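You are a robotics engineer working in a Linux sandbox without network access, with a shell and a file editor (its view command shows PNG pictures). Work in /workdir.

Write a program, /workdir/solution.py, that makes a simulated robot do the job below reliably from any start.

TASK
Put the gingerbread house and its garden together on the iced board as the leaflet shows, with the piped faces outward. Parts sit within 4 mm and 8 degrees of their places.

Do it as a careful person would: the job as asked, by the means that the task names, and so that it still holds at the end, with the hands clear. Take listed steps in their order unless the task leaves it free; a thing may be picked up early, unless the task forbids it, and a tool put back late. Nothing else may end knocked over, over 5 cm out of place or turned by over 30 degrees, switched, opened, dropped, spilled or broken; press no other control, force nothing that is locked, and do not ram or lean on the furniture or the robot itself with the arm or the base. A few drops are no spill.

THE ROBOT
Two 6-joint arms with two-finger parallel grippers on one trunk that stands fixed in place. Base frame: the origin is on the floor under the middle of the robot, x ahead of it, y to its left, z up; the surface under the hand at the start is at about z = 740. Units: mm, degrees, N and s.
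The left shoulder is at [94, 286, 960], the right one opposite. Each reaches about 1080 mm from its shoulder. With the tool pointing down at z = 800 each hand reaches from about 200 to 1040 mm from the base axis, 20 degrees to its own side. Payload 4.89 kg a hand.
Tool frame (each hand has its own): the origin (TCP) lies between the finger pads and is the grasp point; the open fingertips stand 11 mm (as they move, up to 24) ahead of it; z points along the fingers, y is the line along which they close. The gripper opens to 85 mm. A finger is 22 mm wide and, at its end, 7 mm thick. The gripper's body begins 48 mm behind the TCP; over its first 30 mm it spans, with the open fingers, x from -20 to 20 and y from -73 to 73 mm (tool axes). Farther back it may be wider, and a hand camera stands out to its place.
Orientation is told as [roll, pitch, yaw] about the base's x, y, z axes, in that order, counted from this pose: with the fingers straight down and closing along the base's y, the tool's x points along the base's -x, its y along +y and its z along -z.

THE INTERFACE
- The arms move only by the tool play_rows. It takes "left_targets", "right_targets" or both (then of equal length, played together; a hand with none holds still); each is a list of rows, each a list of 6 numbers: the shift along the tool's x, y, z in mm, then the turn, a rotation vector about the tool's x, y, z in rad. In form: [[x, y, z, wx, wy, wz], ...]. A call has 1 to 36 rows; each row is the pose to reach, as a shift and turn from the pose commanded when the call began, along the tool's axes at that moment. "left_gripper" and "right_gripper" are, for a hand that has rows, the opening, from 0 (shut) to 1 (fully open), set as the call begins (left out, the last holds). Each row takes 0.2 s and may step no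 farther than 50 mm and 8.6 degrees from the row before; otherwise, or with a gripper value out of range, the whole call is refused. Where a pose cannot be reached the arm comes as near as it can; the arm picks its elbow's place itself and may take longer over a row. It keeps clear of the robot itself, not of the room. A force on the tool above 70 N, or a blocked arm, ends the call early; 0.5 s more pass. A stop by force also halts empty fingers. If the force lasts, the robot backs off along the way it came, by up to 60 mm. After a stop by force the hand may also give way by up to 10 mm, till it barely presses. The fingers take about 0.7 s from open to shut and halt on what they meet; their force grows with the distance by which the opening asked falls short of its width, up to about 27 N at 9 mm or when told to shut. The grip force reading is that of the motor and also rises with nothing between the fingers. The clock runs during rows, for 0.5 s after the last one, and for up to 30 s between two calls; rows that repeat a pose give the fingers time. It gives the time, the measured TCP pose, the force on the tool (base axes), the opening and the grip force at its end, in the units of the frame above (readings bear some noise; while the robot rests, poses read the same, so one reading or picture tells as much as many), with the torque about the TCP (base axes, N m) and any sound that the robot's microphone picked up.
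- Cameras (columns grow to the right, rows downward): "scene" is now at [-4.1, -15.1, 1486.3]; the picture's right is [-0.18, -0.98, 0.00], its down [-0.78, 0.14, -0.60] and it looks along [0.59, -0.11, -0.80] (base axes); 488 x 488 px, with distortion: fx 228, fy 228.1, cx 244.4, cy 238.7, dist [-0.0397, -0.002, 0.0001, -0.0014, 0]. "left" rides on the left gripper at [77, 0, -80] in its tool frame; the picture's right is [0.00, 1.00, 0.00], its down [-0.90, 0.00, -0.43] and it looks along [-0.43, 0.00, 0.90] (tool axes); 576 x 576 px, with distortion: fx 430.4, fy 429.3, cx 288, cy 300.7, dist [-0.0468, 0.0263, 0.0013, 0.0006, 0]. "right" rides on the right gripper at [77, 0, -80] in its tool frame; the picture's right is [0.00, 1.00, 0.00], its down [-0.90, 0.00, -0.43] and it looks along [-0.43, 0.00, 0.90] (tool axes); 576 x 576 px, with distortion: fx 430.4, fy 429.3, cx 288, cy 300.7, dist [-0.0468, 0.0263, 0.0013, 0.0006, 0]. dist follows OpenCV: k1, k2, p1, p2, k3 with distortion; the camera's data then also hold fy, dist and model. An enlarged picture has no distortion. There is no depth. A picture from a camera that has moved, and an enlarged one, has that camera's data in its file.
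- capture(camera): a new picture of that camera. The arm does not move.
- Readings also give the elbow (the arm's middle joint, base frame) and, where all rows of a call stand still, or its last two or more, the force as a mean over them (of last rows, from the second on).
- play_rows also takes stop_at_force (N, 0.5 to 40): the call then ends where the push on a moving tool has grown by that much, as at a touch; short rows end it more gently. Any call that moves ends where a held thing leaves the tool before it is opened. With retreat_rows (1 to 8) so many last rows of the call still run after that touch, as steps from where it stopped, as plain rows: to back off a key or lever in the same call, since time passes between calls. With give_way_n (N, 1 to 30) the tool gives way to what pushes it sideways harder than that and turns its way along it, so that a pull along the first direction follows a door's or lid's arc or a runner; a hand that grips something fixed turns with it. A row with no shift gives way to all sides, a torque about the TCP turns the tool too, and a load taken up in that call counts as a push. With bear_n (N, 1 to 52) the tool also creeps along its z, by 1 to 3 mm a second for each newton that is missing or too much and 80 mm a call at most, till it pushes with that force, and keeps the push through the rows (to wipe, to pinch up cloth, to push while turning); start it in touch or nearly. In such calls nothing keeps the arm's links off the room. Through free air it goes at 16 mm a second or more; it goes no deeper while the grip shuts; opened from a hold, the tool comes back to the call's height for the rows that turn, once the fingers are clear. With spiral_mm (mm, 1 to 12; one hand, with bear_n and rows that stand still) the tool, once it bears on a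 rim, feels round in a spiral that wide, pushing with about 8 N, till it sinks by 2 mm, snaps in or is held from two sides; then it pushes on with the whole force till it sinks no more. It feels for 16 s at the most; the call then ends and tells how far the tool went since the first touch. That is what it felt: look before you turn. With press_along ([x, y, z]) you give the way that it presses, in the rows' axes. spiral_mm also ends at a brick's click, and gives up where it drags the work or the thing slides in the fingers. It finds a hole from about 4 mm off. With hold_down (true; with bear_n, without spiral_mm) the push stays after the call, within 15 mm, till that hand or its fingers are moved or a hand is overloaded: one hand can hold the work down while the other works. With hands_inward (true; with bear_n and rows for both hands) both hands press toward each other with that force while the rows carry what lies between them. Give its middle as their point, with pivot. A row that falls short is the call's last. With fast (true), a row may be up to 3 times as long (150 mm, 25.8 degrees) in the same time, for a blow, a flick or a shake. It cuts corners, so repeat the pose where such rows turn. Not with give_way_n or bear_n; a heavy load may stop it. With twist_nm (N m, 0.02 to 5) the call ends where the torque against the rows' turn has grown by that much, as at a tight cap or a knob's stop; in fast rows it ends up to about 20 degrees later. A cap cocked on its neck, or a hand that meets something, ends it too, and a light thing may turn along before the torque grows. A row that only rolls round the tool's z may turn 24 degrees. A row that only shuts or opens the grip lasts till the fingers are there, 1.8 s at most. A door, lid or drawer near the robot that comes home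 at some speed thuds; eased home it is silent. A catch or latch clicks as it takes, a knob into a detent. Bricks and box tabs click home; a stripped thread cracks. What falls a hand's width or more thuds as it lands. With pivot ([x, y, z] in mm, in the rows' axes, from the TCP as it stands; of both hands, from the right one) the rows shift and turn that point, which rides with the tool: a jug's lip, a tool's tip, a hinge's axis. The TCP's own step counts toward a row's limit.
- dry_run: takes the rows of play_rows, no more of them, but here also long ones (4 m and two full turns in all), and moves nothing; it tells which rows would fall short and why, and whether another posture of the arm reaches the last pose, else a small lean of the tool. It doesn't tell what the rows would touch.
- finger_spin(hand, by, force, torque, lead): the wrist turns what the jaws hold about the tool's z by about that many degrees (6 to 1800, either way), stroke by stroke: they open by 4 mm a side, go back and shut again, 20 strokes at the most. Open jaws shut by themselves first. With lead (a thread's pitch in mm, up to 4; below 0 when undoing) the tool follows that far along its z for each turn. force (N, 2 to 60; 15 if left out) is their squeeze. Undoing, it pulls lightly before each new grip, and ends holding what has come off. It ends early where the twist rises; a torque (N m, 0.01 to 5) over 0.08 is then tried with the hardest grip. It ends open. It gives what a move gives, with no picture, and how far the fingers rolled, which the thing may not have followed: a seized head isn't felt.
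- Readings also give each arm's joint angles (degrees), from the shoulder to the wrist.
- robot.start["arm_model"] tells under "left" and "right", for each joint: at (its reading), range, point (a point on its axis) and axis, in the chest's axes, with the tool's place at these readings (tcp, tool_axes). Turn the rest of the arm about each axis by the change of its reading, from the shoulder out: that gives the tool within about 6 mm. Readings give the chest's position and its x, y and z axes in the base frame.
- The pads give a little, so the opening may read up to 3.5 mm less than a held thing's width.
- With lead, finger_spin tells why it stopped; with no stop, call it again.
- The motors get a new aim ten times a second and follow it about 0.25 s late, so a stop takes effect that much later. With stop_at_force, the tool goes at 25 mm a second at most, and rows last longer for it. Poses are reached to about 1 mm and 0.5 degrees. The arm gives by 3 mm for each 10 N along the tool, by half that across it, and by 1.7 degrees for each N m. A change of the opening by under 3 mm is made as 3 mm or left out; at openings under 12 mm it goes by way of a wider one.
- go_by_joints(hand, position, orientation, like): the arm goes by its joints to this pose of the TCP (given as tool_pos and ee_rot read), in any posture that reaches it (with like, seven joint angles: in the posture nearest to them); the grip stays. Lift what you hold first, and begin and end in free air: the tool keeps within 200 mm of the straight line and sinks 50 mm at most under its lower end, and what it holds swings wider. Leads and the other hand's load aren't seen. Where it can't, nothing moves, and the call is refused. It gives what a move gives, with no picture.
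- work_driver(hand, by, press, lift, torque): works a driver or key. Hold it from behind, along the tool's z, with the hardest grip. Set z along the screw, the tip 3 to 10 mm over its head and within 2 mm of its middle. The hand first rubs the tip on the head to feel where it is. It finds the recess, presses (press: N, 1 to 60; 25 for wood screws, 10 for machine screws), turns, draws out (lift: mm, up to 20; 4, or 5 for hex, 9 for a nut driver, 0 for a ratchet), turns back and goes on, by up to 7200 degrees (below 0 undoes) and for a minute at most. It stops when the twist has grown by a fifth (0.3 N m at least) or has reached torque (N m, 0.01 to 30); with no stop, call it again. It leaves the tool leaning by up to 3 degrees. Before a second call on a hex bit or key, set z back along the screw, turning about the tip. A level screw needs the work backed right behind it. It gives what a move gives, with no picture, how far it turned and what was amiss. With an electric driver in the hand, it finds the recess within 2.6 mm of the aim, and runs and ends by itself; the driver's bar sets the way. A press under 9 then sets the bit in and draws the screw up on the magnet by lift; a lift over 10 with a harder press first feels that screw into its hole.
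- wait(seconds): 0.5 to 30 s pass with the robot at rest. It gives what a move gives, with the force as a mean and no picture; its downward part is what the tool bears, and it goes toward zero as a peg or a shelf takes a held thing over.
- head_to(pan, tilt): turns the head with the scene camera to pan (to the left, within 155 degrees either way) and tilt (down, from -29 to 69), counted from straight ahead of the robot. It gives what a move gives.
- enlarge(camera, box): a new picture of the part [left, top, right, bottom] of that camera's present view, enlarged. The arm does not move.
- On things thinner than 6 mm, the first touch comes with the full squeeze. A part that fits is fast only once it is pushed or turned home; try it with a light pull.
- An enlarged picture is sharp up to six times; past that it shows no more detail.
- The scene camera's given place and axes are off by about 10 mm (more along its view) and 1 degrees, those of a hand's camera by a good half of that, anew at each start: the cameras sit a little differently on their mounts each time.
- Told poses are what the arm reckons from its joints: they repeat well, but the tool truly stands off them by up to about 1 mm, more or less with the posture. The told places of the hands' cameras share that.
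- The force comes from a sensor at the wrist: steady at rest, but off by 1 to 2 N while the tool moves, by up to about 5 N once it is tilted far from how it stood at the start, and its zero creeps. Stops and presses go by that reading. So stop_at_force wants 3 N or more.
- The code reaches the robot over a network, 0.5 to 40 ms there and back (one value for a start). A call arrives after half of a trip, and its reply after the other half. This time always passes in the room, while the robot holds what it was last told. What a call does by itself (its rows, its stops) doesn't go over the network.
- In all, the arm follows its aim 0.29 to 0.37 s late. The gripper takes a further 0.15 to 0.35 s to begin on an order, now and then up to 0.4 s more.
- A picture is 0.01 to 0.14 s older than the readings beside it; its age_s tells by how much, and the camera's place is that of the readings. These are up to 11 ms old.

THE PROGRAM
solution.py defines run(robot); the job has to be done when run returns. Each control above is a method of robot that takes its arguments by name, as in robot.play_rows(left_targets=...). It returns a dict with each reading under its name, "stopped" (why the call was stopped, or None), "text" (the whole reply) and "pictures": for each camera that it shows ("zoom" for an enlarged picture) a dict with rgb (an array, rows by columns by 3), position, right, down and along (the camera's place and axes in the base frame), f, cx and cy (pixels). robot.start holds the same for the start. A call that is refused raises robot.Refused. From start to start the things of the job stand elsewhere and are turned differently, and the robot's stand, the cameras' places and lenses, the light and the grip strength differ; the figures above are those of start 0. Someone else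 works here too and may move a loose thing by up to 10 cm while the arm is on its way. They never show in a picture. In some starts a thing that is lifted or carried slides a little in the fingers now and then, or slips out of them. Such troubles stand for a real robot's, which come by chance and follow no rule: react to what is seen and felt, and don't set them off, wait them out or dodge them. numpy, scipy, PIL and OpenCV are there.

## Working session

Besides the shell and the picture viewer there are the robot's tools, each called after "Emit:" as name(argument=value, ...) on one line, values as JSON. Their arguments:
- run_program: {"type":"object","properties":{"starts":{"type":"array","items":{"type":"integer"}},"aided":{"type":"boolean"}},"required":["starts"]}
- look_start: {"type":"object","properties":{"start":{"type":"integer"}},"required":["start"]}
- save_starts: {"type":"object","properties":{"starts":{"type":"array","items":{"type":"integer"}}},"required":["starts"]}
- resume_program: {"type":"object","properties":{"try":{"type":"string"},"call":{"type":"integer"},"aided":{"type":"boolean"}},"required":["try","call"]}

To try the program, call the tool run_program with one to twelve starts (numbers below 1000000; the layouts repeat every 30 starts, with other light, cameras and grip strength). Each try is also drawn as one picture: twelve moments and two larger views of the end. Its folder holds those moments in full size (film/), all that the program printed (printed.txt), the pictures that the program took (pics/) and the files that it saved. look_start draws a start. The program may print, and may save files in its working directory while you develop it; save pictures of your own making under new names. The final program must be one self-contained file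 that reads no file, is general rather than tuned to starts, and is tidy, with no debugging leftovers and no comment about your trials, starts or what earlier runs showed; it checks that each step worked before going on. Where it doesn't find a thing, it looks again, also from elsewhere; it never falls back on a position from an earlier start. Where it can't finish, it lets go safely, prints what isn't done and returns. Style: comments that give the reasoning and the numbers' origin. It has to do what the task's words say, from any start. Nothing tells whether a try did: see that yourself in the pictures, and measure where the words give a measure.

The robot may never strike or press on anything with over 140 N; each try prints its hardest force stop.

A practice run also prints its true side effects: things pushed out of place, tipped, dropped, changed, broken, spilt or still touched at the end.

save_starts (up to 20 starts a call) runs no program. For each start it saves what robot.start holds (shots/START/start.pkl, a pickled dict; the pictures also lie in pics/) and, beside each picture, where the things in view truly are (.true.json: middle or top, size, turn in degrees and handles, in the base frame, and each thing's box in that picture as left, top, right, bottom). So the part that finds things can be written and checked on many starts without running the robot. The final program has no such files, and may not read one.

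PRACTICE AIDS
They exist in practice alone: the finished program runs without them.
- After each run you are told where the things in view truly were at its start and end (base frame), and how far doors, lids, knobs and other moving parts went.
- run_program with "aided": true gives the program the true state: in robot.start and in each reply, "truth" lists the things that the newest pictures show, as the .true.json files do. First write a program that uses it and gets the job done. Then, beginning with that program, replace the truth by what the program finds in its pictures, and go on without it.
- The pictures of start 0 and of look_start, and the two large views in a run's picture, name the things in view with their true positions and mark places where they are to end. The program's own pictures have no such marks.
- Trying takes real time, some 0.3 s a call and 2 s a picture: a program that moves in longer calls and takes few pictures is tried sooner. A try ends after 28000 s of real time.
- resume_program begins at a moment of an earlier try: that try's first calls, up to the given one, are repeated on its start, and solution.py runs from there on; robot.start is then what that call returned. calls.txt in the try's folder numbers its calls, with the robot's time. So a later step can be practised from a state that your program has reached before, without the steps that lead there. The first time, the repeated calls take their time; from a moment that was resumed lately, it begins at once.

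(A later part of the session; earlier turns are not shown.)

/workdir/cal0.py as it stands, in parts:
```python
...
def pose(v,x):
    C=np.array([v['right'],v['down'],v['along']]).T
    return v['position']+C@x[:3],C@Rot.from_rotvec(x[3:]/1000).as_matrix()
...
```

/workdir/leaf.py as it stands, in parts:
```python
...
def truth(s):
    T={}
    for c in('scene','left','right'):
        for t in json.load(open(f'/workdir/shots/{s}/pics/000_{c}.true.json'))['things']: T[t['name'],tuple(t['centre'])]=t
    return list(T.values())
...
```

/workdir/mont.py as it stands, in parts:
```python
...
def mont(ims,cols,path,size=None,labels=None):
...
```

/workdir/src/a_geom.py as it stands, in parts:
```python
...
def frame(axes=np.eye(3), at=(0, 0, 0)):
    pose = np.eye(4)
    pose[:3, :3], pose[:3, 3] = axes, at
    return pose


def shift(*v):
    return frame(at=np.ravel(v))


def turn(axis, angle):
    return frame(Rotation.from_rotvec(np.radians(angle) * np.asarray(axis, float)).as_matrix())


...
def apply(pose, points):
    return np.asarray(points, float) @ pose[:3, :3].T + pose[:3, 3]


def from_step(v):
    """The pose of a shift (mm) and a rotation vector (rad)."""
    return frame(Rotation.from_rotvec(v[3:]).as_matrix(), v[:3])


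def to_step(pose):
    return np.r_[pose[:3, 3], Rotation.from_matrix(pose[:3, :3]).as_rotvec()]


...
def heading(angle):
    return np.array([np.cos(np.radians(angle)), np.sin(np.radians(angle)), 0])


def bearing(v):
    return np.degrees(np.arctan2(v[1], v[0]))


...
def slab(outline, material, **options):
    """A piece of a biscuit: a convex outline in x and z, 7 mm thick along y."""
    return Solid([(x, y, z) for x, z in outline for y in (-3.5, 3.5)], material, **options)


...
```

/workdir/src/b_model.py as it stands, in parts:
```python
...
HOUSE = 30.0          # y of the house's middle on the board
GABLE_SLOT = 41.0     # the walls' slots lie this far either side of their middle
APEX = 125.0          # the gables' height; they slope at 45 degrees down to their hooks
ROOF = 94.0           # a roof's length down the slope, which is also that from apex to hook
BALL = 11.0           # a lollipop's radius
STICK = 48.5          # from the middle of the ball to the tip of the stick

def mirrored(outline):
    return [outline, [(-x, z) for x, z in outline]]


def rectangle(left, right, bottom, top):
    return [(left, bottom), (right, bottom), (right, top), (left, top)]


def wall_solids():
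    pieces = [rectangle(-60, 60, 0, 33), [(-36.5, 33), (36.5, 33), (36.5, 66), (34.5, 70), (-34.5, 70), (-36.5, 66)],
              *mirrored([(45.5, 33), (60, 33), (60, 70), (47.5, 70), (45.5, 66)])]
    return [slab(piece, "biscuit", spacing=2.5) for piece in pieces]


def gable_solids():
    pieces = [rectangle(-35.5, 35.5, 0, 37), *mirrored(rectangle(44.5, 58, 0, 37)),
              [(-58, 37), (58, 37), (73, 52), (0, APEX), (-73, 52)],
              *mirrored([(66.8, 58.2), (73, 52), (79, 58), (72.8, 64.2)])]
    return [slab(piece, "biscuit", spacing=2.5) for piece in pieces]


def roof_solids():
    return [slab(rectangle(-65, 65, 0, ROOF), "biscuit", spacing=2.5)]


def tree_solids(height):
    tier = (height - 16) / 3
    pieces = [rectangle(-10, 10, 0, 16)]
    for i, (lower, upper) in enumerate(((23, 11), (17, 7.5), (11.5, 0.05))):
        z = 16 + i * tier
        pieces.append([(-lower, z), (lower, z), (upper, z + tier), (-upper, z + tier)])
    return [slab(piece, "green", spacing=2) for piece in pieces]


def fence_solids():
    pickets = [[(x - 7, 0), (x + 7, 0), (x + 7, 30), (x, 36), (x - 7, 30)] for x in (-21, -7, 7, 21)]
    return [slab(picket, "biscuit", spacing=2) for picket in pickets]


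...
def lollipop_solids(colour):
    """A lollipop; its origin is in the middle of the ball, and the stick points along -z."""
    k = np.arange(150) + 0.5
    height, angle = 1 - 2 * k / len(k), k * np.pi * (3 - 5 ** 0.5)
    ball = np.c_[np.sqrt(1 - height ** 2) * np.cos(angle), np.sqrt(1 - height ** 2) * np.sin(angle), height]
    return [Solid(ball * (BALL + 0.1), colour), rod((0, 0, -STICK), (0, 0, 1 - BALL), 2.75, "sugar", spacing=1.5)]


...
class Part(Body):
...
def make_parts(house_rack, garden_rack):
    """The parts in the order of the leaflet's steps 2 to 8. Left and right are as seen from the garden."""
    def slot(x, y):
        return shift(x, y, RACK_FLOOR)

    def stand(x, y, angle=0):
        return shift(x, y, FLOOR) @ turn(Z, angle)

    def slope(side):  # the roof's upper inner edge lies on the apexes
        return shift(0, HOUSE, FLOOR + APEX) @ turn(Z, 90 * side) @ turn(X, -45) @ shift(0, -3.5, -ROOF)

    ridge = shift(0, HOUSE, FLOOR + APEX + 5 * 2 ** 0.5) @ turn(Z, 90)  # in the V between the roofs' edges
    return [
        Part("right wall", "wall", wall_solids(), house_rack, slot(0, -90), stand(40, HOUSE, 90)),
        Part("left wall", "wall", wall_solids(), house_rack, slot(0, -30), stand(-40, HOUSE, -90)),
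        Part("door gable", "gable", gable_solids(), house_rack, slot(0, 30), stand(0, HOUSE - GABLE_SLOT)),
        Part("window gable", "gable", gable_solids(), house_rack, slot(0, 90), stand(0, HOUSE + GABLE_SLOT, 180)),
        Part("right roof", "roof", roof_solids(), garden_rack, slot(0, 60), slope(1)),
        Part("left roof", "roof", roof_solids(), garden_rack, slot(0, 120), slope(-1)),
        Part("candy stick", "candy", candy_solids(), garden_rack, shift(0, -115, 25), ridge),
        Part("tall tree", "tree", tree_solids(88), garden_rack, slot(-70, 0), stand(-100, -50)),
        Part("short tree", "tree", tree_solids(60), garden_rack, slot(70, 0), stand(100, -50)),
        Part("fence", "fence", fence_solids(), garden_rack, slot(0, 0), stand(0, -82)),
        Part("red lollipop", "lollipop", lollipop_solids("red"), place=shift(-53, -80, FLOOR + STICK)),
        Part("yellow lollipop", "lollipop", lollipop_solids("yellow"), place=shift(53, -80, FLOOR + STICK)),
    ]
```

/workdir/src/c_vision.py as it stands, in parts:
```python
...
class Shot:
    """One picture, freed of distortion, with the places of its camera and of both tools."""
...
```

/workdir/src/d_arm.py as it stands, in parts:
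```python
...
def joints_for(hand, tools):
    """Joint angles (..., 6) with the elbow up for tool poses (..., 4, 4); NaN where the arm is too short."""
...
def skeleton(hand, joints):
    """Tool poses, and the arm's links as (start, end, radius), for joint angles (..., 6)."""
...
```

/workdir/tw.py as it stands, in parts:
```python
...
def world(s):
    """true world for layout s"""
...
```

View /workdir/pics/a.png

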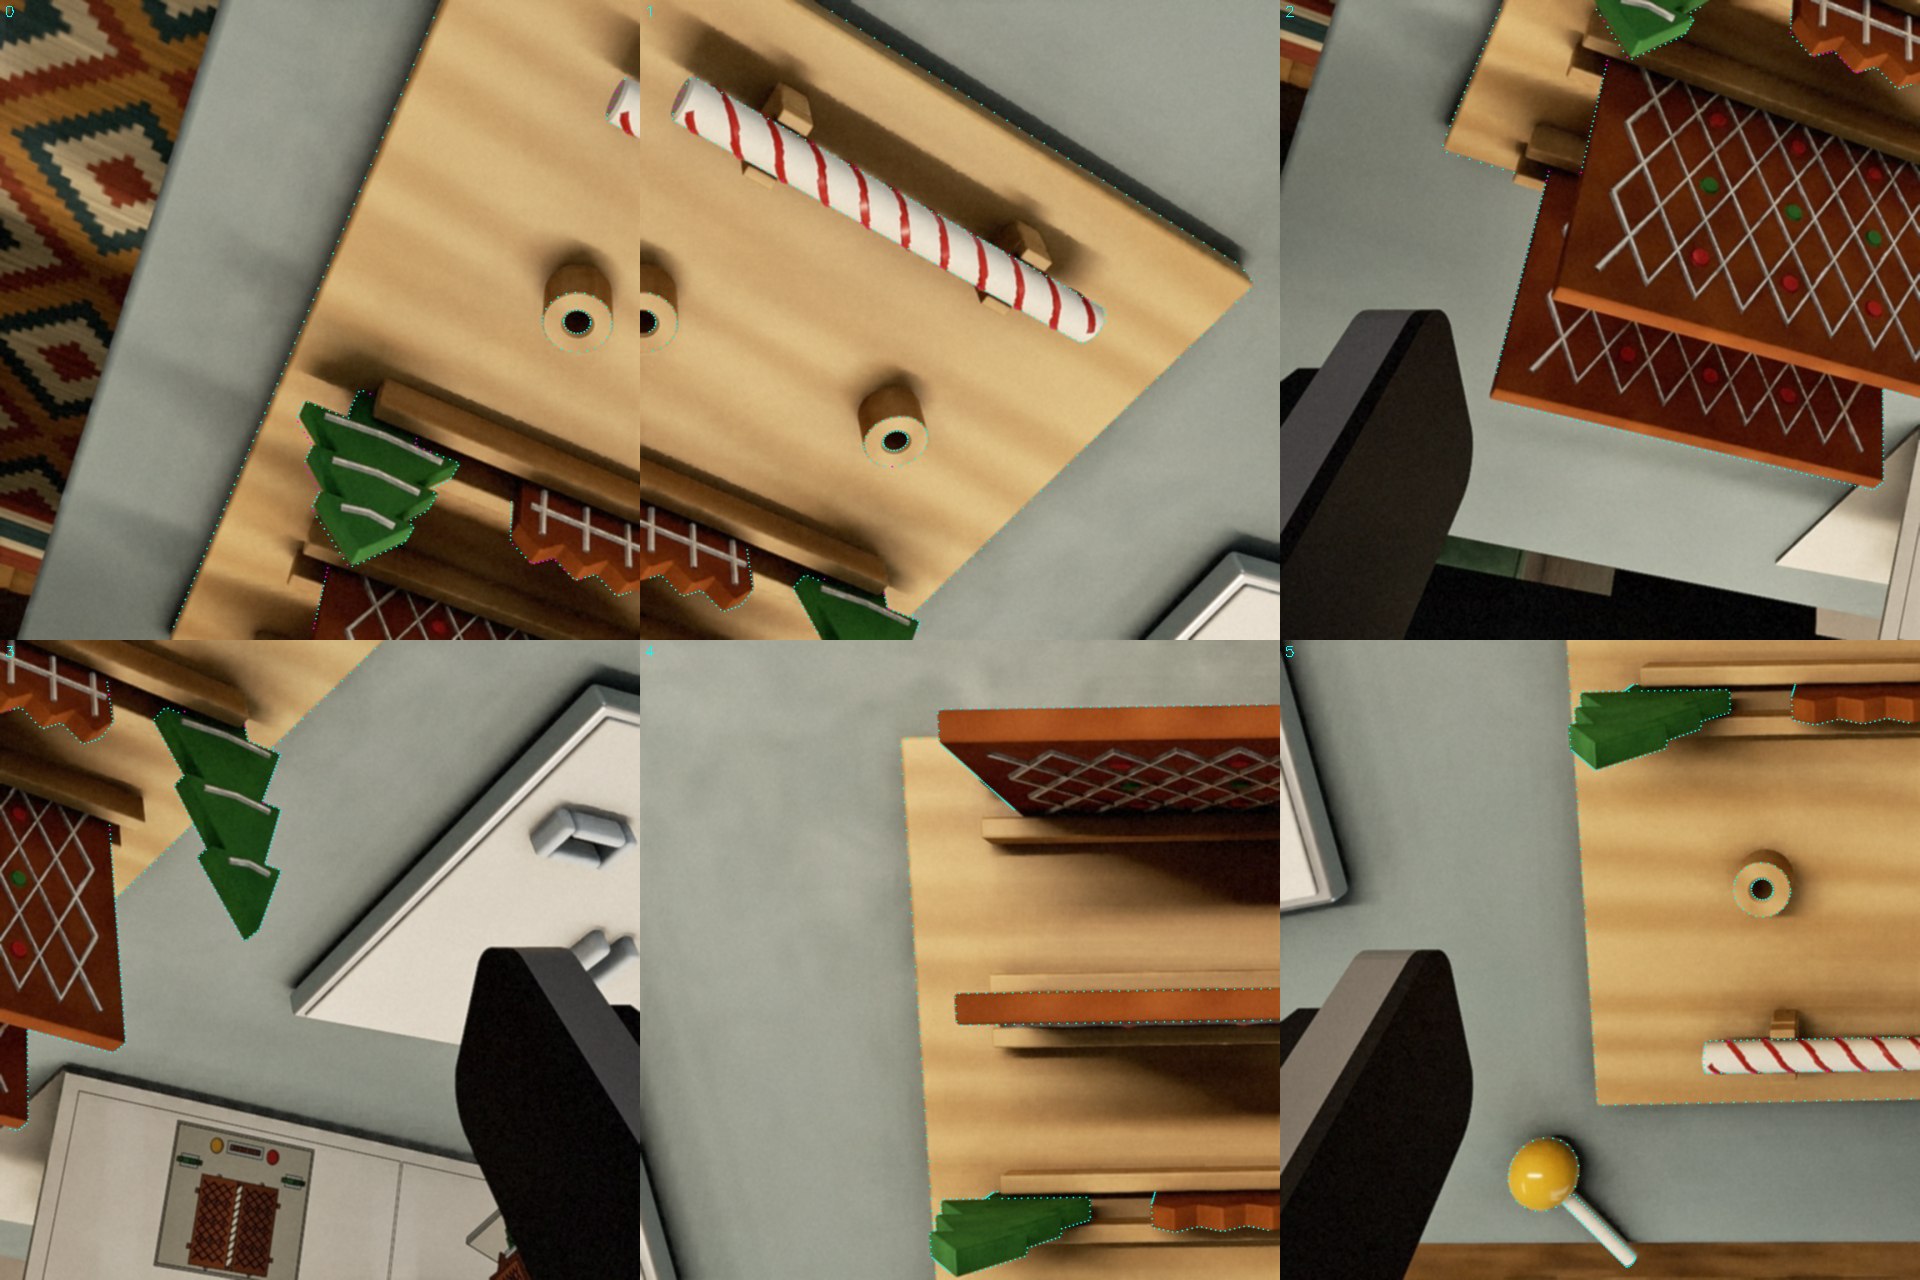

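```bash
cd /workdir && cat > v1.py <<'E'
from tw import *
V=pickle.load(open('runs/007_start0/views.pkl','rb'))
g=lambda im:(255*(im/255.)**.6).astype('u1')
mont([g(V[86]['rgb'][400:576,400:576]),g(V[88]['rgb'][0:176,400:576]),g(V[89]['rgb'][0:176,0:176]),g(V[68]['rgb'][430:576,180:326]),g(V[68]['rgb'][0:150,426:576]),g(V[86]['rgb'][340:540,240:440]),g(V[87]['rgb'][150:350,280:480]),g(V[27]['rgb'])],4,'pics/a.png',size=480)
E
python v1.py
```

```text
(no output)
```

View /workdir/pics/a.png

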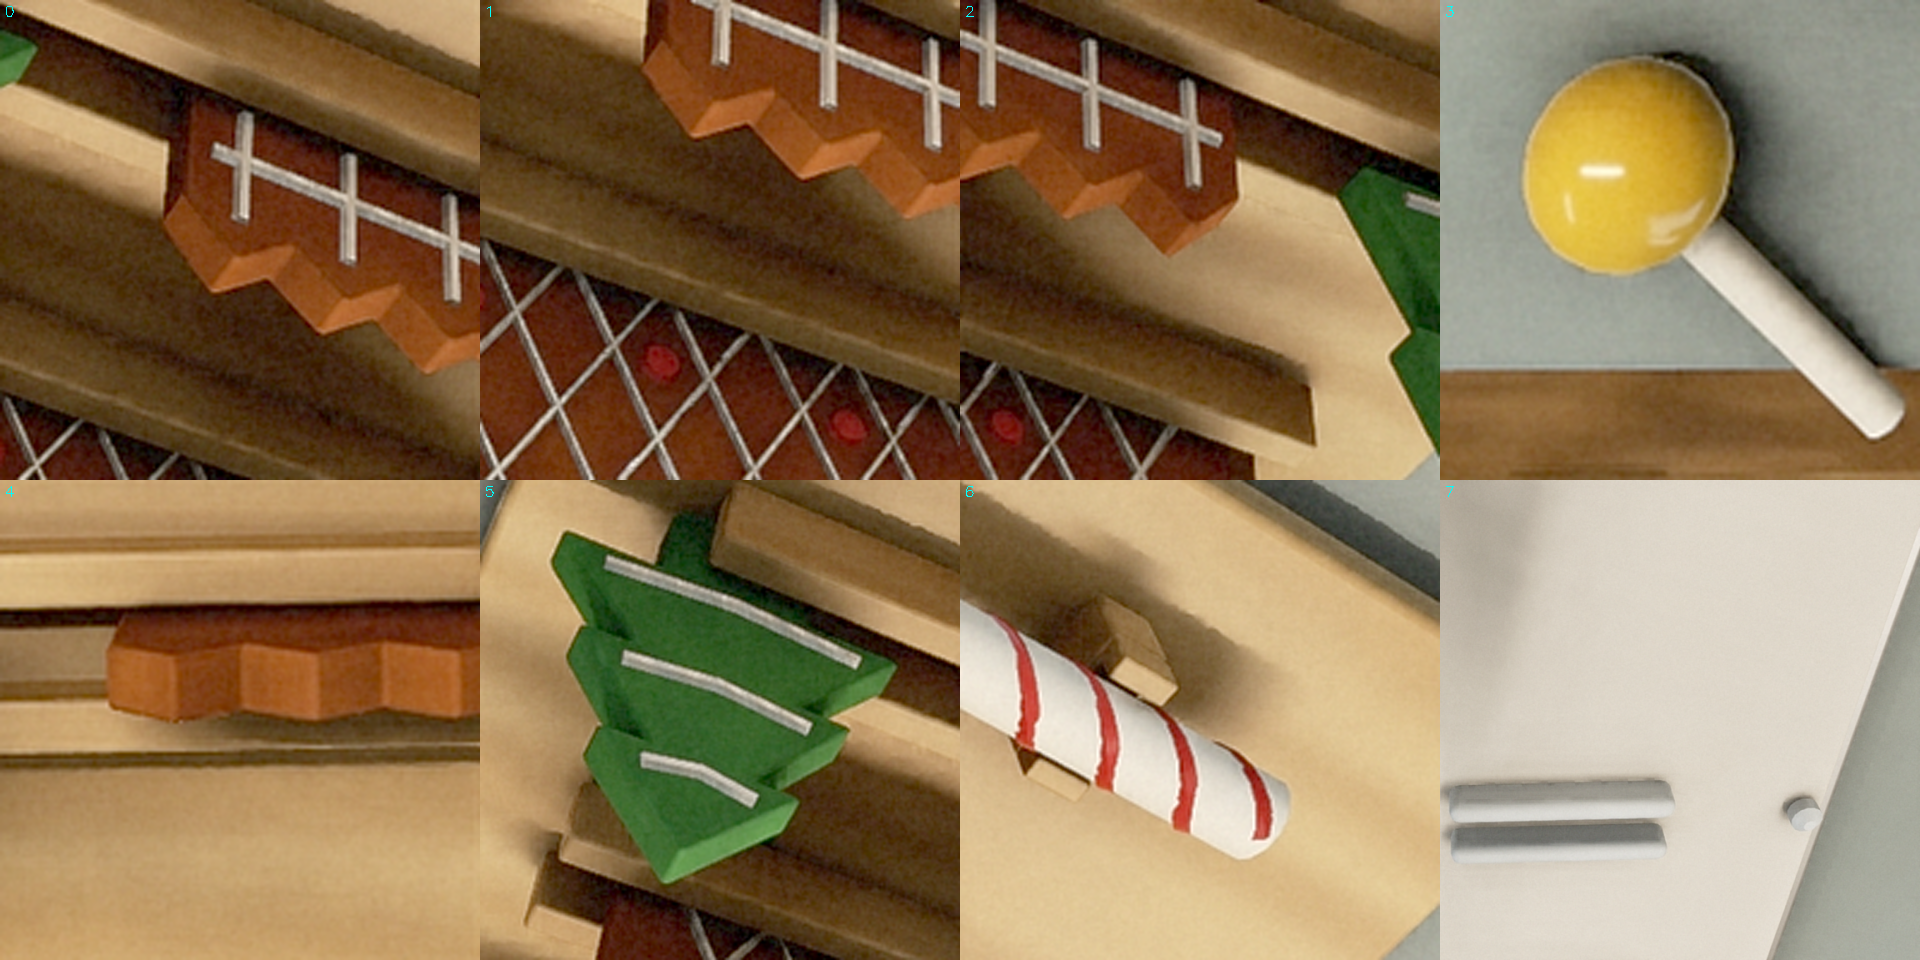

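```bash
cd /workdir && python - <<'E'
s=open('src/b_model.py').read()
a=s.index('def wall_solids');b=s.index('def roof_solids')
s=s[:a]+'''def wall_solids():
    pieces = [rectangle(-60, 60, 0, 34.5), [(-35.7, 34.5), (35.7, 34.5), (35.7, 66), (33.4, 70), (-33.4, 70), (-35.7, 66)],
              *mirrored([(44.3, 34.5), (60, 34.5), (60, 70), (46.6, 70), (44.3, 66)])]
    return [slab(piece, "biscuit", spacing=2.5) for piece in pieces]


def gable_solids():
    pieces = [[(-33.4, 0), (33.4, 0), (35.7, 4), (35.7, 35.8), (-35.7, 35.8), (-35.7, 4)],
              *mirrored([(46.6, 0), (58, 0), (58, 35.8), (44.3, 35.8), (44.3, 4)]),
              [(-58, 35.8), (58, 35.8), (73.4, 51.4), (0, APEX), (-73.4, 51.4)],
              *mirrored([(67.4, 57.4), (73.4, 51.4), (79, 57.1), (73, 63.1)])]
    return [slab(piece, "biscuit", spacing=2.5) for piece in pieces]


'''+s[b:]
a=s.index('def tree_solids');b=s.index('def fence_solids')
s=s[:a]+'''def tree_solids(height):
    tier = (height - 14) / 3
    pieces = [rectangle(-9.5, 9.5, 0, 14)]
    for i, (lower, upper) in enumerate(((23, 10.4), (17.8, 6.7), (12.7, 0.05))):
        z = 14 + i * tier
        pieces.append([(-lower, z), (lower, z), (upper, z + tier), (-upper, z + tier)])
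    return [slab(piece, "green", spacing=2) for piece in pieces]


'''+s[b:]
s=s.replace('GABLE_SLOT = 41.0','GABLE_SLOT = 40.0').replace('APEX = 125.0 ','APEX = 124.8 ').replace('BALL = 11.0','BALL = 11.5').replace('2.75, "sugar"','3, "sugar"')
s=s.replace('''ROOF = 94.0           # a roof's length down the slope, which is also that from apex to hook
''','''ROOF = 94.0           # a roof's length down the slope
HOOK = 95.3           # from a gable's apex down the slope to the hook that stops the roof
''')
s=s.replace('''def slope(side):  # the roof's upper inner edge lies on the apexes''','''def slope(side):''').replace('shift(0, -3.5, -ROOF)','shift(0, -3.5, -HOOK)').replace('FLOOR + APEX + 5 * 2 ** 0.5','FLOOR + APEX + (5 + ROOF - HOOK) * 2 ** 0.5')
open('src/b_model.py','w').write(s)
E
cat > build.py <<'E'
import sys,glob
fs=sorted(glob.glob('/workdir/src/*.py'))
args=sys.argv[1:]
if args and args[0].startswith('-'):
    fs=[f for f in fs if f.split('/')[-1][0]<=args[0][1]];args=args[1:]
open('/workdir/solution.py','w').write(''.join(open(f).read() for f in fs+args))
E
cat > exp1.py <<'E'

import pickle
np.set_printoptions(suppress=True,precision=2,linewidth=170)
class Rb:
    def __init__(s,robot):
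        s.r=robot;s.read(robot.start);s.aim={h:s.tool[h].copy() for h in HANDS};s.out=[]
    def read(s,d):
        s.d=d;s.tool={h:frame(Rotation.from_euler('xyz',d[h+'_ee_rot'],degrees=True).as_matrix()@DOWN,d[h+'_tool_pos']) for h in HANDS}
    def play(s,h,poses,w=None,**k):
        for i in range(0,len(poses),36):
            P=poses[i:i+36];a={h+'_targets':[to_step(inv(s.aim[h])@p).tolist() for p in P]}
            if w is not None:a[h+'_gripper']=w/85
            s.read(s.r.play_rows(**a,**k))
            if s.d['stopped']: s.aim[h]=s.tool[h].copy();print('  stop',s.d['stopped'][:70]);return False
            s.aim[h]=P[-1]
        return True
    def lin(s,h,p,step=30,w=None,**k):
        v=to_step(inv(s.aim[h])@p);n=int(max(1,np.ceil(np.linalg.norm(v[:3])/step),np.ceil(np.degrees(np.linalg.norm(v[3:]))/6)))
        return s.play(h,[s.aim[h]@from_step(v*i/n) for i in range(1,n+1)]+[p],w,**k)
    def jm(s,h,p,w=None):
        a,b=joints_for(h,s.aim[h]),joints_for(h,p);n=int(max(np.abs(a-b)[:5].max()/4,np.abs(a-b).max()/5,gap(s.aim[h],p)[0]/30))+1
        return s.play(h,list(skeleton(h,np.linspace(a,b,n+1)[1:])[0])+[p],w)
    def grip(s,h,w): s.play(h,[s.aim[h]],w)
    def snap(s,h,box=None,name='lolli'):
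        d=s.r.capture(camera=h) if box is None else s.r.enlarge(camera=h,box=box)
        P=dict(list(d['pictures'].values())[0]);P.update(hand=h,tool=dict(s.tool),aim=dict(s.aim),truth=d.get('truth'));s.out.append(P);pickle.dump(s.out,open('views.pkl','wb'))
        return [(t['name'][:6],t['centre'],t['yaw'],t['tilt']) for t in d.get('truth') or [] if name in t['name']]
    def show(s,h,t): print(t,s.d['t'],s.d[h+'_tool_pos'],s.d[h+'_ee_rot'],'F',s.d[h+'_ft_force'],s.d[h+'_torque'],s.d[h+'_gripper_width'],s.d[h+'_grip_force'])
def down(x_heading,at,lean=0):
    x=heading(x_heading);return frame(np.c_[x,np.cross(-Z,x),-Z],at)@turn(Y,lean)
E
cat > exp1b.py <<'E'
def run(robot):
    R=Rb(robot);h='left';print([j['range'] for j in robot.start['arm_model'][h]['joints']] if 'joints' in robot.start['arm_model'][h] else robot.start['arm_model'][h])
    P=down(180,(700,255,960));R.jm(h,P)
    for d in [(0,0,0),(30,0,0),(-30,0,0),(0,30,0),(0,-30,0),(0,0,30),(0,0,-30),(3,3,3),(.5,0,0)]:
        R.lin(h,shift(d)@P);R.lin(h,P);R.snap(h,[188,200,388,400])
    ball=np.array([536.3,254.5,751.5])
    G=down(99,ball+Z*16);R.jm(h,shift(0,0,150)@G,45);R.lin(h,shift(0,0,50)@G);print(R.snap(h));R.lin(h,G,15);R.grip(h,0);R.show(h,'gripped');print(R.snap(h))
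    R.lin(h,shift(0,0,70)@G,15);R.show(h,'lifted');print(R.snap(h));R.read(robot.wait(seconds=3));print(R.snap(h))
    # turn the stick downward, then press its tip on the table to feel the twist that the grip bears
    T=shift(0,0,20)@G@shift(0,0,16)@turn(Y,-20)@shift(0,0,-16);R.lin(h,T);print(R.snap(h));R.read(robot.wait(seconds=1));R.show(h,'before')
    for k in range(1,5):
        R.lin(h,shift(0,0,-4*k)@T);R.read(robot.wait(seconds=.5));R.show(h,'press')
    print(R.snap(h));R.lin(h,G);R.grip(h,45);R.lin(h,shift(0,0,60)@G);print(R.snap(h))
E
python build.py -d exp1.py exp1b.py
```

```text
(no output)
```

Emit:
run_program(starts=[0], aided=true)

```text
start 0: the program ran to its end; ended at 51 s after 54 calls; force stops 0; side effects: ginger red broken; picture: runs/010_start0/film.png
truly, at the start (base frame, mm): iced cake board middle [709.0, -69.0, 755.0], turned 101.0 degrees; gingerbread wall middle [814.0, -331.0, 785.0], turned 114.0 degrees; door gable middle [704.0, -379.0, 812.0], turned 114.0 degrees; gingerbread roof middle [659.0, 254.0, 797.0], turned 91.0 degrees; gingerbread wall middle [759.0, -355.0, 785.0], turned 114.0 degrees; window gable middle [649.0, -403.0, 812.0], turned 114.0 degrees; gingerbread roof middle [599.0, 253.0, 797.0], turned 91.0 degrees; tall tree biscuit middle [721.0, 185.0, 794.0], turned 91.0 degrees; short tree biscuit middle [718.0, 325.0, 780.0], turned 91.0 degrees; red lollipop middle [533.0, 270.0, 748.0], turned 9.0 degrees; yellow lollipop middle [899.0, 149.0, 748.0], turned -58.0 degrees; candy stick middle [834.0, 257.0, 765.0], turned 91.0 degrees; leaflet middle [392.0, -126.0, 873.0], turned 94.0 degrees; biscuit rack middle [732.0, -367.0, 751.0], turned 114.0 degrees; biscuit rack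 middle [719.0, 255.0, 752.0], turned 91.0 degrees
truly, at the end (base frame, mm): iced cake board middle [709.0, -69.0, 755.0], turned 101.0 degrees; gingerbread wall middle [814.0, -331.0, 785.0], turned 114.0 degrees; door gable middle [704.0, -379.0, 812.0], turned 114.0 degrees; gingerbread roof middle [659.0, 254.0, 797.0], turned 91.0 degrees; gingerbread wall middle [759.0, -355.0, 785.0], turned 114.0 degrees; window gable middle [649.0, -403.0, 812.0], turned 114.0 degrees; gingerbread roof middle [607.0, 253.0, 797.0], turned 91.0 degrees; tall tree biscuit middle [721.0, 185.0, 794.0], turned 91.0 degrees; short tree biscuit middle [718.0, 325.0, 780.0], turned 91.0 degrees; gingerbread fence middle [719.0, 255.0, 768.0], turned 91.0 degrees; red lollipop middle [532.0, 275.0, 748.0], turned 8.0 degrees; candy stick middle [834.0, 257.0, 765.0], turned 91.0 degrees; biscuit rack middle [719.0, 255.0, 752.0], turned 91.0 degrees; leaflet middle [392.0, -126.0, 873.0], turned 94.0 degrees; biscuit rack middle [732.0, -367.0, 751.0], turned 114.0 degrees
{'at': [-14.15, -14.24, 0.0, 116.55, 102.47, 90.17, -14.27], 'range': [[-170.0, 170.0], [-95.0, 112.0], [0.0, 0.0], [2.0, 164.0], [-66.0, 273.0], [-170.0, 170.0], [-175.0, 175.0]], 'point': [[60.0, 420.0, 0.0], [93.7, 286.2, 0.0], [93.7, 286.2, 0.0], [-39.7, 387.7, 411.9], [331.7, 481.3, 328.4], [362.8, 358.1, 328.4], [459.9, 382.9, 228.6]], 'axis': [[0.0, 0.0, -1.0], [-0.2444, 0.9697, 0.0], [0.0, 0.0, 0.0], [-0.2444, 0.9697, 0.0], [0.2444, -0.9697, 0.0], [0.9697, 0.2444, 0.0028], [-0.0019, -0.0036, 1.0]], 'slides': [False, False, False, False, False, False, False], 'tcp': [460.2, 383.4, 86.6], 'tool_axes': [[-1.0, 0.0022, -0.0019], [0.0022, 1.0, 0.0036], [0.0019, 0.0036, -1.0]]}
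[('red lo', [533.0, 270.0, 748.0], 9.0, 80)]
gripped 30.3 [535.8, 254.6, 767.4] [0.1, 0.0, -81.0] F [-0.3, 0.4, 1.8] [-0.05, -0.02, 0.01] 18.5 26.4
[('red lo', [532.0, 270.0, 748.0], 8.0, 80)]
lifted 32.1 [535.9, 254.4, 837.1] [0.1, 0.0, -81.1] F [-0.9, 0.4, 0.7] [-0.05, -0.13, -0.01] 18.5 27.0
[('red lo', [532.0, 270.0, 818.0], 8.0, 80)]
[('red lo', [532.0, 270.0, 818.0], 8.0, 80)]
[('red lo', [533.0, 268.0, 763.0], 5.0, 60)]
before 38.8 [535.7, 260.2, 786.7] [0.1, -19.9, -81.2] F [-0.8, 0.2, 0.3] [0.0, -0.11, 0.04] 18.5 27.0
press 40.8 [535.7, 259.8, 782.2] [0.2, -19.9, -81.2] F [-0.6, 0.6, 0.0] [-0.07, -0.09, 0.04] 18.5 27.1
press 42.8 [535.8, 259.8, 778.6] [0.2, -19.9, -81.2] F [-0.3, -1.4, 3.2] [0.09, -0.09, 0.05] 18.5 26.8
press 44.7 [535.6, 259.9, 774.8] [0.1, -19.9, -81.2] F [-0.3, 0.3, 0.7] [0.01, -0.05, 0.03] 18.5 26.5
press 46.7 [535.1, 259.8, 770.6] [0.2, -19.8, -81.3] F [0.0, 0.9, 1.9] [-0.05, -0.13, 0.04] 18.5 26.6
[('red lo', [533.0, 270.0, 751.0], 7.0, 73)]
[('red lo', [532.0, 275.0, 748.0], 8.0, 80)]
```

```bash
cd /workdir && cat > v1.py <<'E'
from tw import *
V=pickle.load(open('runs/010_start0/views.pkl','rb'))
g=lambda im:(255*(im/255.)**.7).astype('u1')
mont([g(v['rgb']) for v in V[9:]]+[cv2.imread('runs/010_start0/film/'+sorted(os.listdir('runs/010_start0/film'))[7])[...,::-1]],4,'pics/a.png',size=480)
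ref=None
for v in V[:9]:
    sh=Shot('left',v,v['tool']);gr=np.ascontiguousarray(sh.rgb.mean(2))
    if ref is None: ref=gr;c0=sh.told
    W=np.eye(2,3,dtype='f4');cv2.findTransformECC(ref,gr,W,cv2.MOTION_EUCLIDEAN,(3,50,1e-6),None,3)
    sft=(W@[288,288,1]-[288,288])*290/sh.f
    pt=apply(c0,[0,0,290]);pred=apply(inv(sh.told),pt)[:2]
    t0=V[0]['tool']['left']@CAMERA;pt=apply(t0,[0,0,290]);pred2=apply(inv(v['tool']['left']@CAMERA),pt)[:2]
    print('img',sft,np.degrees(W[1,0]).round(2),'told cam',pred,'reading',pred2,' read-aim',to_step(inv(v['aim']['left'])@v['tool']['left'])*[1,1,1,57,57,57],'cam-aim',to_step(inv(v['aim']['left'])@sh.told@inv(CAMERA))*[1,1,1,57,57,57])
for v in V[9:]: print([(t['centre'],t['tilt']) for t in v['truth'] if 'roof' in t['name']],[t for t in v['truth'] if 'red' in t['name']])
E
python v1.py
```

```text
img [-0.  0.] -0.0 told cam [ 0. -0.] reading [-0.  0.]  read-aim [ 0.1  0.1  0.6 -0.2 -0.1  0.1] cam-aim [ 0.23  0.44  0.44 -0.26 -0.12  0.09]
img [ 0.05 -0.25] -0.02 told cam [ 0.05 -0.28] reading [ 0.1 -0.5]  read-aim [ 0.2  0.   0.  -0.2 -0.2  0.1] cam-aim [ 0.28  0.41 -0.01 -0.26 -0.16  0.11]
img [-0.31  0.93] -0.01 told cam [-0.38  0.69] reading [-0.2   0.63]  read-aim [ 0.8  0.3  0.6 -0.2 -0.1  0.1] cam-aim [ 0.97  0.83  0.28 -0.26 -0.09  0.1 ]
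img [-0.12 -0.04] -0.03 told cam [-0.26 -0.16] reading [-0.1  -0.13]  read-aim [ 0.2  0.2  0.1 -0.2 -0.1  0.1] cam-aim [ 0.41  0.58 -0.18 -0.3  -0.14  0.1 ]
img [-0.29  0.55] 0.03 told cam [-0.34  0.33] reading [-0.3   0.22]  read-aim [ 0.3  0.4  0.7 -0.2 -0.1  0.1] cam-aim [ 0.71  0.84  0.32 -0.24 -0.14  0.07]
img [-0.15  0.39] -0.01 told cam [-0.28  0.23] reading [-0.1  -0.04]  read-aim [ 0.2  0.2  0.3 -0.2 -0.1  0.1] cam-aim [ 0.64  0.66  0.05 -0.28 -0.11  0.09]
img [-0.27 -0.01] -0.02 told cam [-0.46 -0.14] reading [-0.5  -0.26]  read-aim [ 0.1  0.6  0.  -0.2 -0.1  0.1] cam-aim [ 0.5   0.85 -0.29 -0.27 -0.14  0.09]
img [-0.15  0.15] -0.02 told cam [-0.2  -0.05] reading [-0.   -0.04]  read-aim [ 0.2  0.1  0.3 -0.2 -0.1  0.1] cam-aim [ 0.5   0.57 -0.09 -0.28 -0.14  0.09]
img [-0.09  0.04] -0.01 told cam [-0.16 -0.05] reading [-0.1  -0.13]  read-aim [ 0.1  0.2  0.3 -0.2 -0.1  0.1] cam-aim [ 0.5   0.56 -0.09 -0.27 -0.14  0.09]
[([659.0, 254.0, 797.0], 0), ([599.0, 253.0, 797.0], 0)] [{'name': 'red lollipop', 'centre': [533.0, 270.0, 748.0], 'size': [23.0, 23.0, 60.0], 'yaw': 9.0, 'tilt': 80, 'foot_top_z': [730.0, 766.0]}]
[([659.0, 254.0, 797.0], 0), ([607.0, 253.0, 797.0], 10)] [{'name': 'red lollipop', 'centre': [532.0, 270.0, 748.0], 'size': [23.0, 23.0, 60.0], 'yaw': 8.0, 'tilt': 80, 'foot_top_z': [730.0, 766.0]}]
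[([659.0, 254.0, 797.0], 0), ([607.0, 253.0, 797.0], 10)] [{'name': 'red lollipop', 'centre': [532.0, 270.0, 818.0], 'size': [23.0, 23.0, 60.0], 'yaw': 8.0, 'tilt': 80, 'foot_top_z': [800.0, 836.0]}]
[([659.0, 254.0, 797.0], 0), ([607.0, 253.0, 797.0], 10)] [{'name': 'red lollipop', 'centre': [532.0, 270.0, 818.0], 'size': [23.0, 23.0, 60.0], 'yaw': 8.0, 'tilt': 80, 'foot_top_z': [800.0, 836.0]}]
[([659.0, 254.0, 797.0], 0), ([607.0, 253.0, 797.0], 10)] [{'name': 'red lollipop', 'centre': [533.0, 268.0, 763.0], 'size': [23.0, 23.0, 60.0], 'yaw': 5.0, 'tilt': 60, 'foot_top_z': [737.0, 789.0]}]
[([659.0, 254.0, 797.0], 0), ([607.0, 253.0, 797.0], 10)] [{'name': 'red lollipop', 'centre': [533.0, 270.0, 751.0], 'size': [23.0, 23.0, 60.0], 'yaw': 7.0, 'tilt': 73, 'foot_top_z': [730.0, 772.0]}]
[([659.0, 254.0, 797.0], 0), ([607.0, 253.0, 797.0], 10)] [{'name': 'red lollipop', 'centre': [532.0, 275.0, 748.0], 'size': [23.0, 23.0, 60.0], 'yaw': 8.0, 'tilt': 80, 'foot_top_z': [730.0, 766.0]}]
```

View /workdir/pics/a.png

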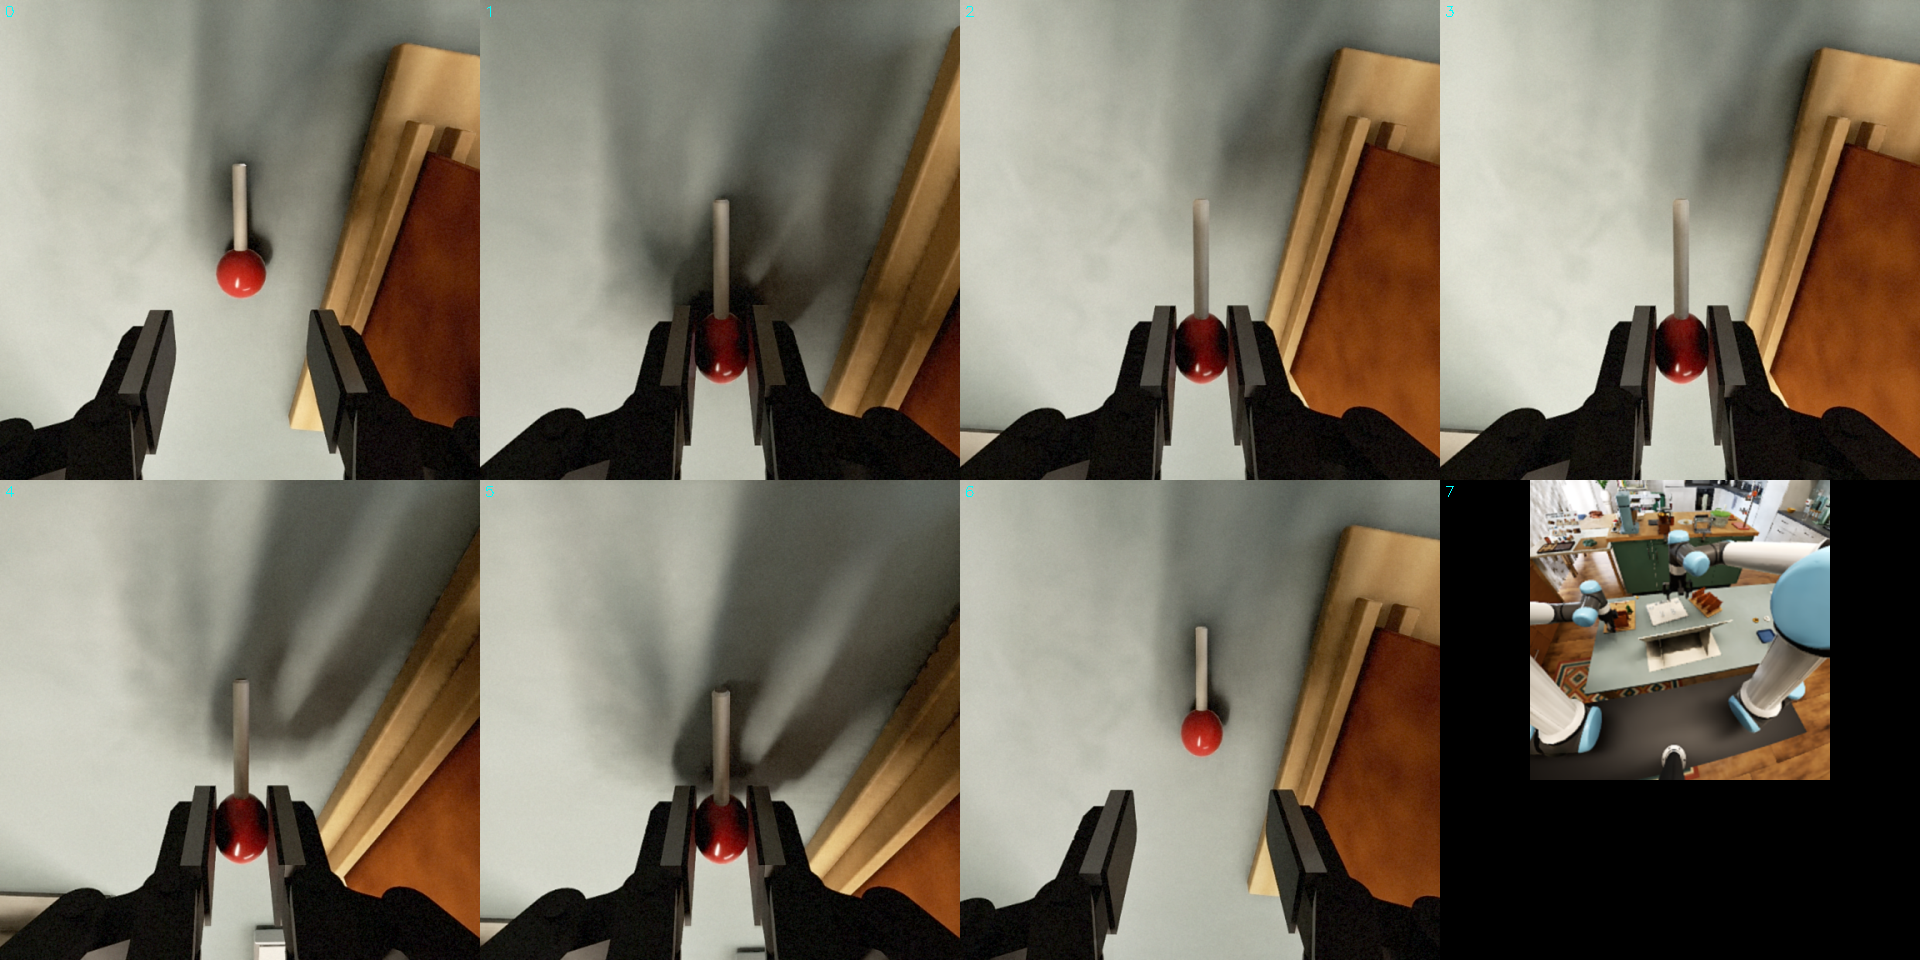

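```bash
cd /workdir && cat > v1.py <<'E'
from tw import *
for s in range(30):
    K,P=world(s);o=[]
    for p in P[-2:]:
        if p.pose is None: o.append('-');continue
        b=p.pose[:3,3];d=-p.pose[:3,2];l=inv(K[2].pose)
        o.append('%s %4d | rack %s %4d tilt %d'%(b.round().astype(int),bearing(d),apply(l,b).round().astype(int)[:2],bearing(l[:3,:3]@d),p.truth['tilt']))
    print(s,'B',K[0].pose[:2,3].astype(int),int(bearing(K[0].pose[:,0])),'G',K[2].pose[:2,3].astype(int),' || '.join(o))
E
python v1.py
```

```text
0 B [709 -69] 101 G [719 255] [536 252 751]   99 | rack [  0 184]    8 tilt 80 || [884 139 752]   31 | rack [-118 -162]  -59 tilt 79
1 B [ 815 -231] 78 G [737  93] [633   1 761]  -39 | rack [-94 103] -128 tilt 67 || [799 -43 751]  -92 | rack [-135  -64]  178 tilt 80
2 B [858 -97] -2 G [801 157] [1002  149  751]  158 | rack [  30 -198]   79 tilt 80 || [814  64 761]   20 | rack [-90 -30]  -58 tilt 80
3 B [743 -91] 92 G [748 197] [736 365 751]  -33 | rack [168  15] -122 tilt 80 || [583 196 751]   63 | rack [ -4 165]  -26 tilt 80
4 B [ 822 -251] -82 G [790  31] [853  46 761]   79 | rack [  5 -64]  -20 tilt 80 || [ 635 -136  751]  155 | rack [-140  180]   56 tilt 80
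5 B [ 685 -300] -89 G [730 -13] [678 163 751]    0 | rack [182  18] -100 tilt 80 || [766 132 751]  -66 | rack [136 -63] -168 tilt 92
6 B [ 773 -176] 85 G [816 147] [1002   -3  751]  -57 | rack [-153 -183] -149 tilt 77 || [995 188 751] -120 | rack [  38 -179]  149 tilt 80
7 B [ 760 -107] -176 G [784 254] [815 130 751]   80 | rack [-116  -56]    2 tilt 96 || [925 100 751]  -72 | rack [-122 -170] -149 tilt 80
8 B [ 765 -197] 85 G [778  70] [ 910 -129  751]  -95 | rack [-194 -138]  177 tilt 80 || [918 -68 751]   14 | rack [-133 -145]  -74 tilt 80
9 B [ 834 -166] -162 G [833 122] [769 226 761]   43 | rack [94 78]  -38 tilt 67 || [736  73 761]   79 | rack [-62  90]   -3 tilt 80
10 B [755 112] -129 G [ 533 -113] [ 649 -243  751]  165 | rack [ 10 173]  -60 tilt 92 || [520 141 751] -126 | rack [-170 -190]    8 tilt 80
11 B [ 786 -125] 86 G [804 149] [990  45 751] -124 | rack [ -91 -193]  150 tilt 80 || [674  29 751]   80 | rack [-129  122]   -5 tilt 93
12 B [775 -83] 92 G [739 238] [651 141 761] -158 | rack [-100   85]  114 tilt 67 || [787 353 751]  -30 | rack [117 -44] -118 tilt 93
13 B [ 798 -238] -4 G [848  49] [ 984 -145  751]  -61 | rack [-208 -115] -157 tilt 80 || [800 193 751]   -2 | rack [148  33]  -98 tilt 80
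14 B [ 750 -109] 91 G [749 155] [910 -25 751]  158 | rack [-188 -151]   65 tilt 80 || [800 310 752]   69 | rack [152 -60]  -24 tilt 79
15 B [ 757 -214] 86 G [752  87] [810 160 761] -162 | rack [ 67 -64]  103 tilt 80 || [615 -69 751]   91 | rack [-144  150]   -4 tilt 80
16 B [ 764 -181] 92 G [784  89] [940 -80 751]  -71 | rack [-189 -131] -169 tilt 80 || [759 -27 752]   91 | rack [-112   41]   -7 tilt 97
17 B [ 809 -134] 88 G [772 171] [930 198 752] -170 | rack [   5 -160]   92 tilt 94 || [938 105 751]  -92 | rack [ -89 -154]  170 tilt 80
18 B [ 688 -168] 80 G [718 108] [850 -52 751]  -49 | rack [-155 -138] -138 tilt 80 || [904 178 752] -155 | rack [  76 -183]  117 tilt 85
19 B [805 -95] 5 G [847 148] [ 985 -125  751]  -61 | rack [-260 -161] -146 tilt 80 || [871 311 751]  166 | rack [164  -9]   81 tilt 80
20 B [ 785 -152] 89 G [855 114] [ 971 -129  751] -114 | rack [-243 -116]  156 tilt 80 || [781 257 752]  110 | rack [143  74]   20 tilt 79
21 B [815 -54] 89 G [820 215] [853 358 751] -134 | rack [143 -33]  136 tilt 80 || [995 302 751]  -17 | rack [  87 -175] -106 tilt 74
22 B [ 811 -244] -89 G [823  92] - || [672  43 751]  114 | rack [-19 157]   13 tilt 80
23 B [ 785 -214] 78 G [816  80] [611  61 751]   -1 | rack [-23 205]  -91 tilt 80 || [848  17 761]  -17 | rack [-63 -33] -107 tilt 80
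24 B [ 794 -142] 91 G [836 148] [754  34 751]   15 | rack [-115   80]  -73 tilt 80 || [653 -37 751]   85 | rack [-188  180]   -4 tilt 80
25 B [ 792 -185] -95 G [847 138] [944 251 751] -164 | rack [125 -80]  114 tilt 80 || [650 195 751]  -56 | rack [ 29 203] -138 tilt 80
26 B [ 751 -173] 77 G [788 121] - || [695  18 761]  175 | rack [-95 102]   80 tilt 77
27 B [845 -64] 26 G [797 214] [715  99 751]   76 | rack [-112   87]  -15 tilt 98 || [864 373 751]  -89 | rack [157 -72]  178 tilt 80
28 B [ 827 -270] 86 G [786  52] [1003 -241  751]  130 | rack [-285 -226]   42 tilt 80 || [828 177 751]   -2 | rack [126 -37]  -90 tilt 80
29 B [790 -90] 87 G [809 258] [724 147 752]   65 | rack [-121   71]  -17 tilt 94 || [628 192 751]   89 | rack [-88 172]    6 tilt 80
```

```bash
cd /workdir && cat > exp2.py <<'E'
def run(robot):
    R=Rb(robot);h='left';box=[188,140,388,340]
    def hover(G,w):
        R.jm(h,shift(0,0,1080-R.aim[h][2,3])@R.aim[h]);R.jm(h,shift(0,0,1080-G[2,3])@G,w);R.jm(h,shift(0,0,120)@G);R.lin(h,shift(0,0,50)@G);print(R.snap(h,box));R.lin(h,G,15)
    def back(G,w):
        R.lin(h,shift(0,0,40)@G,15);R.show(h,'lifted');print(R.snap(h));R.lin(h,G,10);R.grip(h,w);R.lin(h,shift(0,0,50)@G);print(R.snap(h,box))
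    G=down(179,np.array([611,61,742.+24.4])+heading(-1)*26);hover(G,20);R.grip(h,0);R.show(h,'stick');back(G,20)
    G=down(163,np.array([848,17,752.+24.4]));hover(G,32)
    for w in(23.5,22.5,21.8):
        R.grip(h,30);R.play(h,[G]*3,w);R.show(h,'ball %g'%w);R.snap(h,[208,290,368,450])
    back(G,32)
    G=down(85,np.array([816,80,765.+17])+heading(-5)*115);hover(G,25);R.grip(h,0);R.show(h,'candy');back(G,25)
E
python build.py -d exp1.py exp2.py; python - <<'E'
from tw import *
print([(t['name'],t['centre'],t['yaw']) for t in truth(23) if 'candy' in t['name'] or 'rack' in t['name']])
E
```

```text
[('candy stick', [931.0, 78.0, 765.0], 89.0), ('biscuit rack', [841.0, -515.0, 751.0], 99.0)]
```

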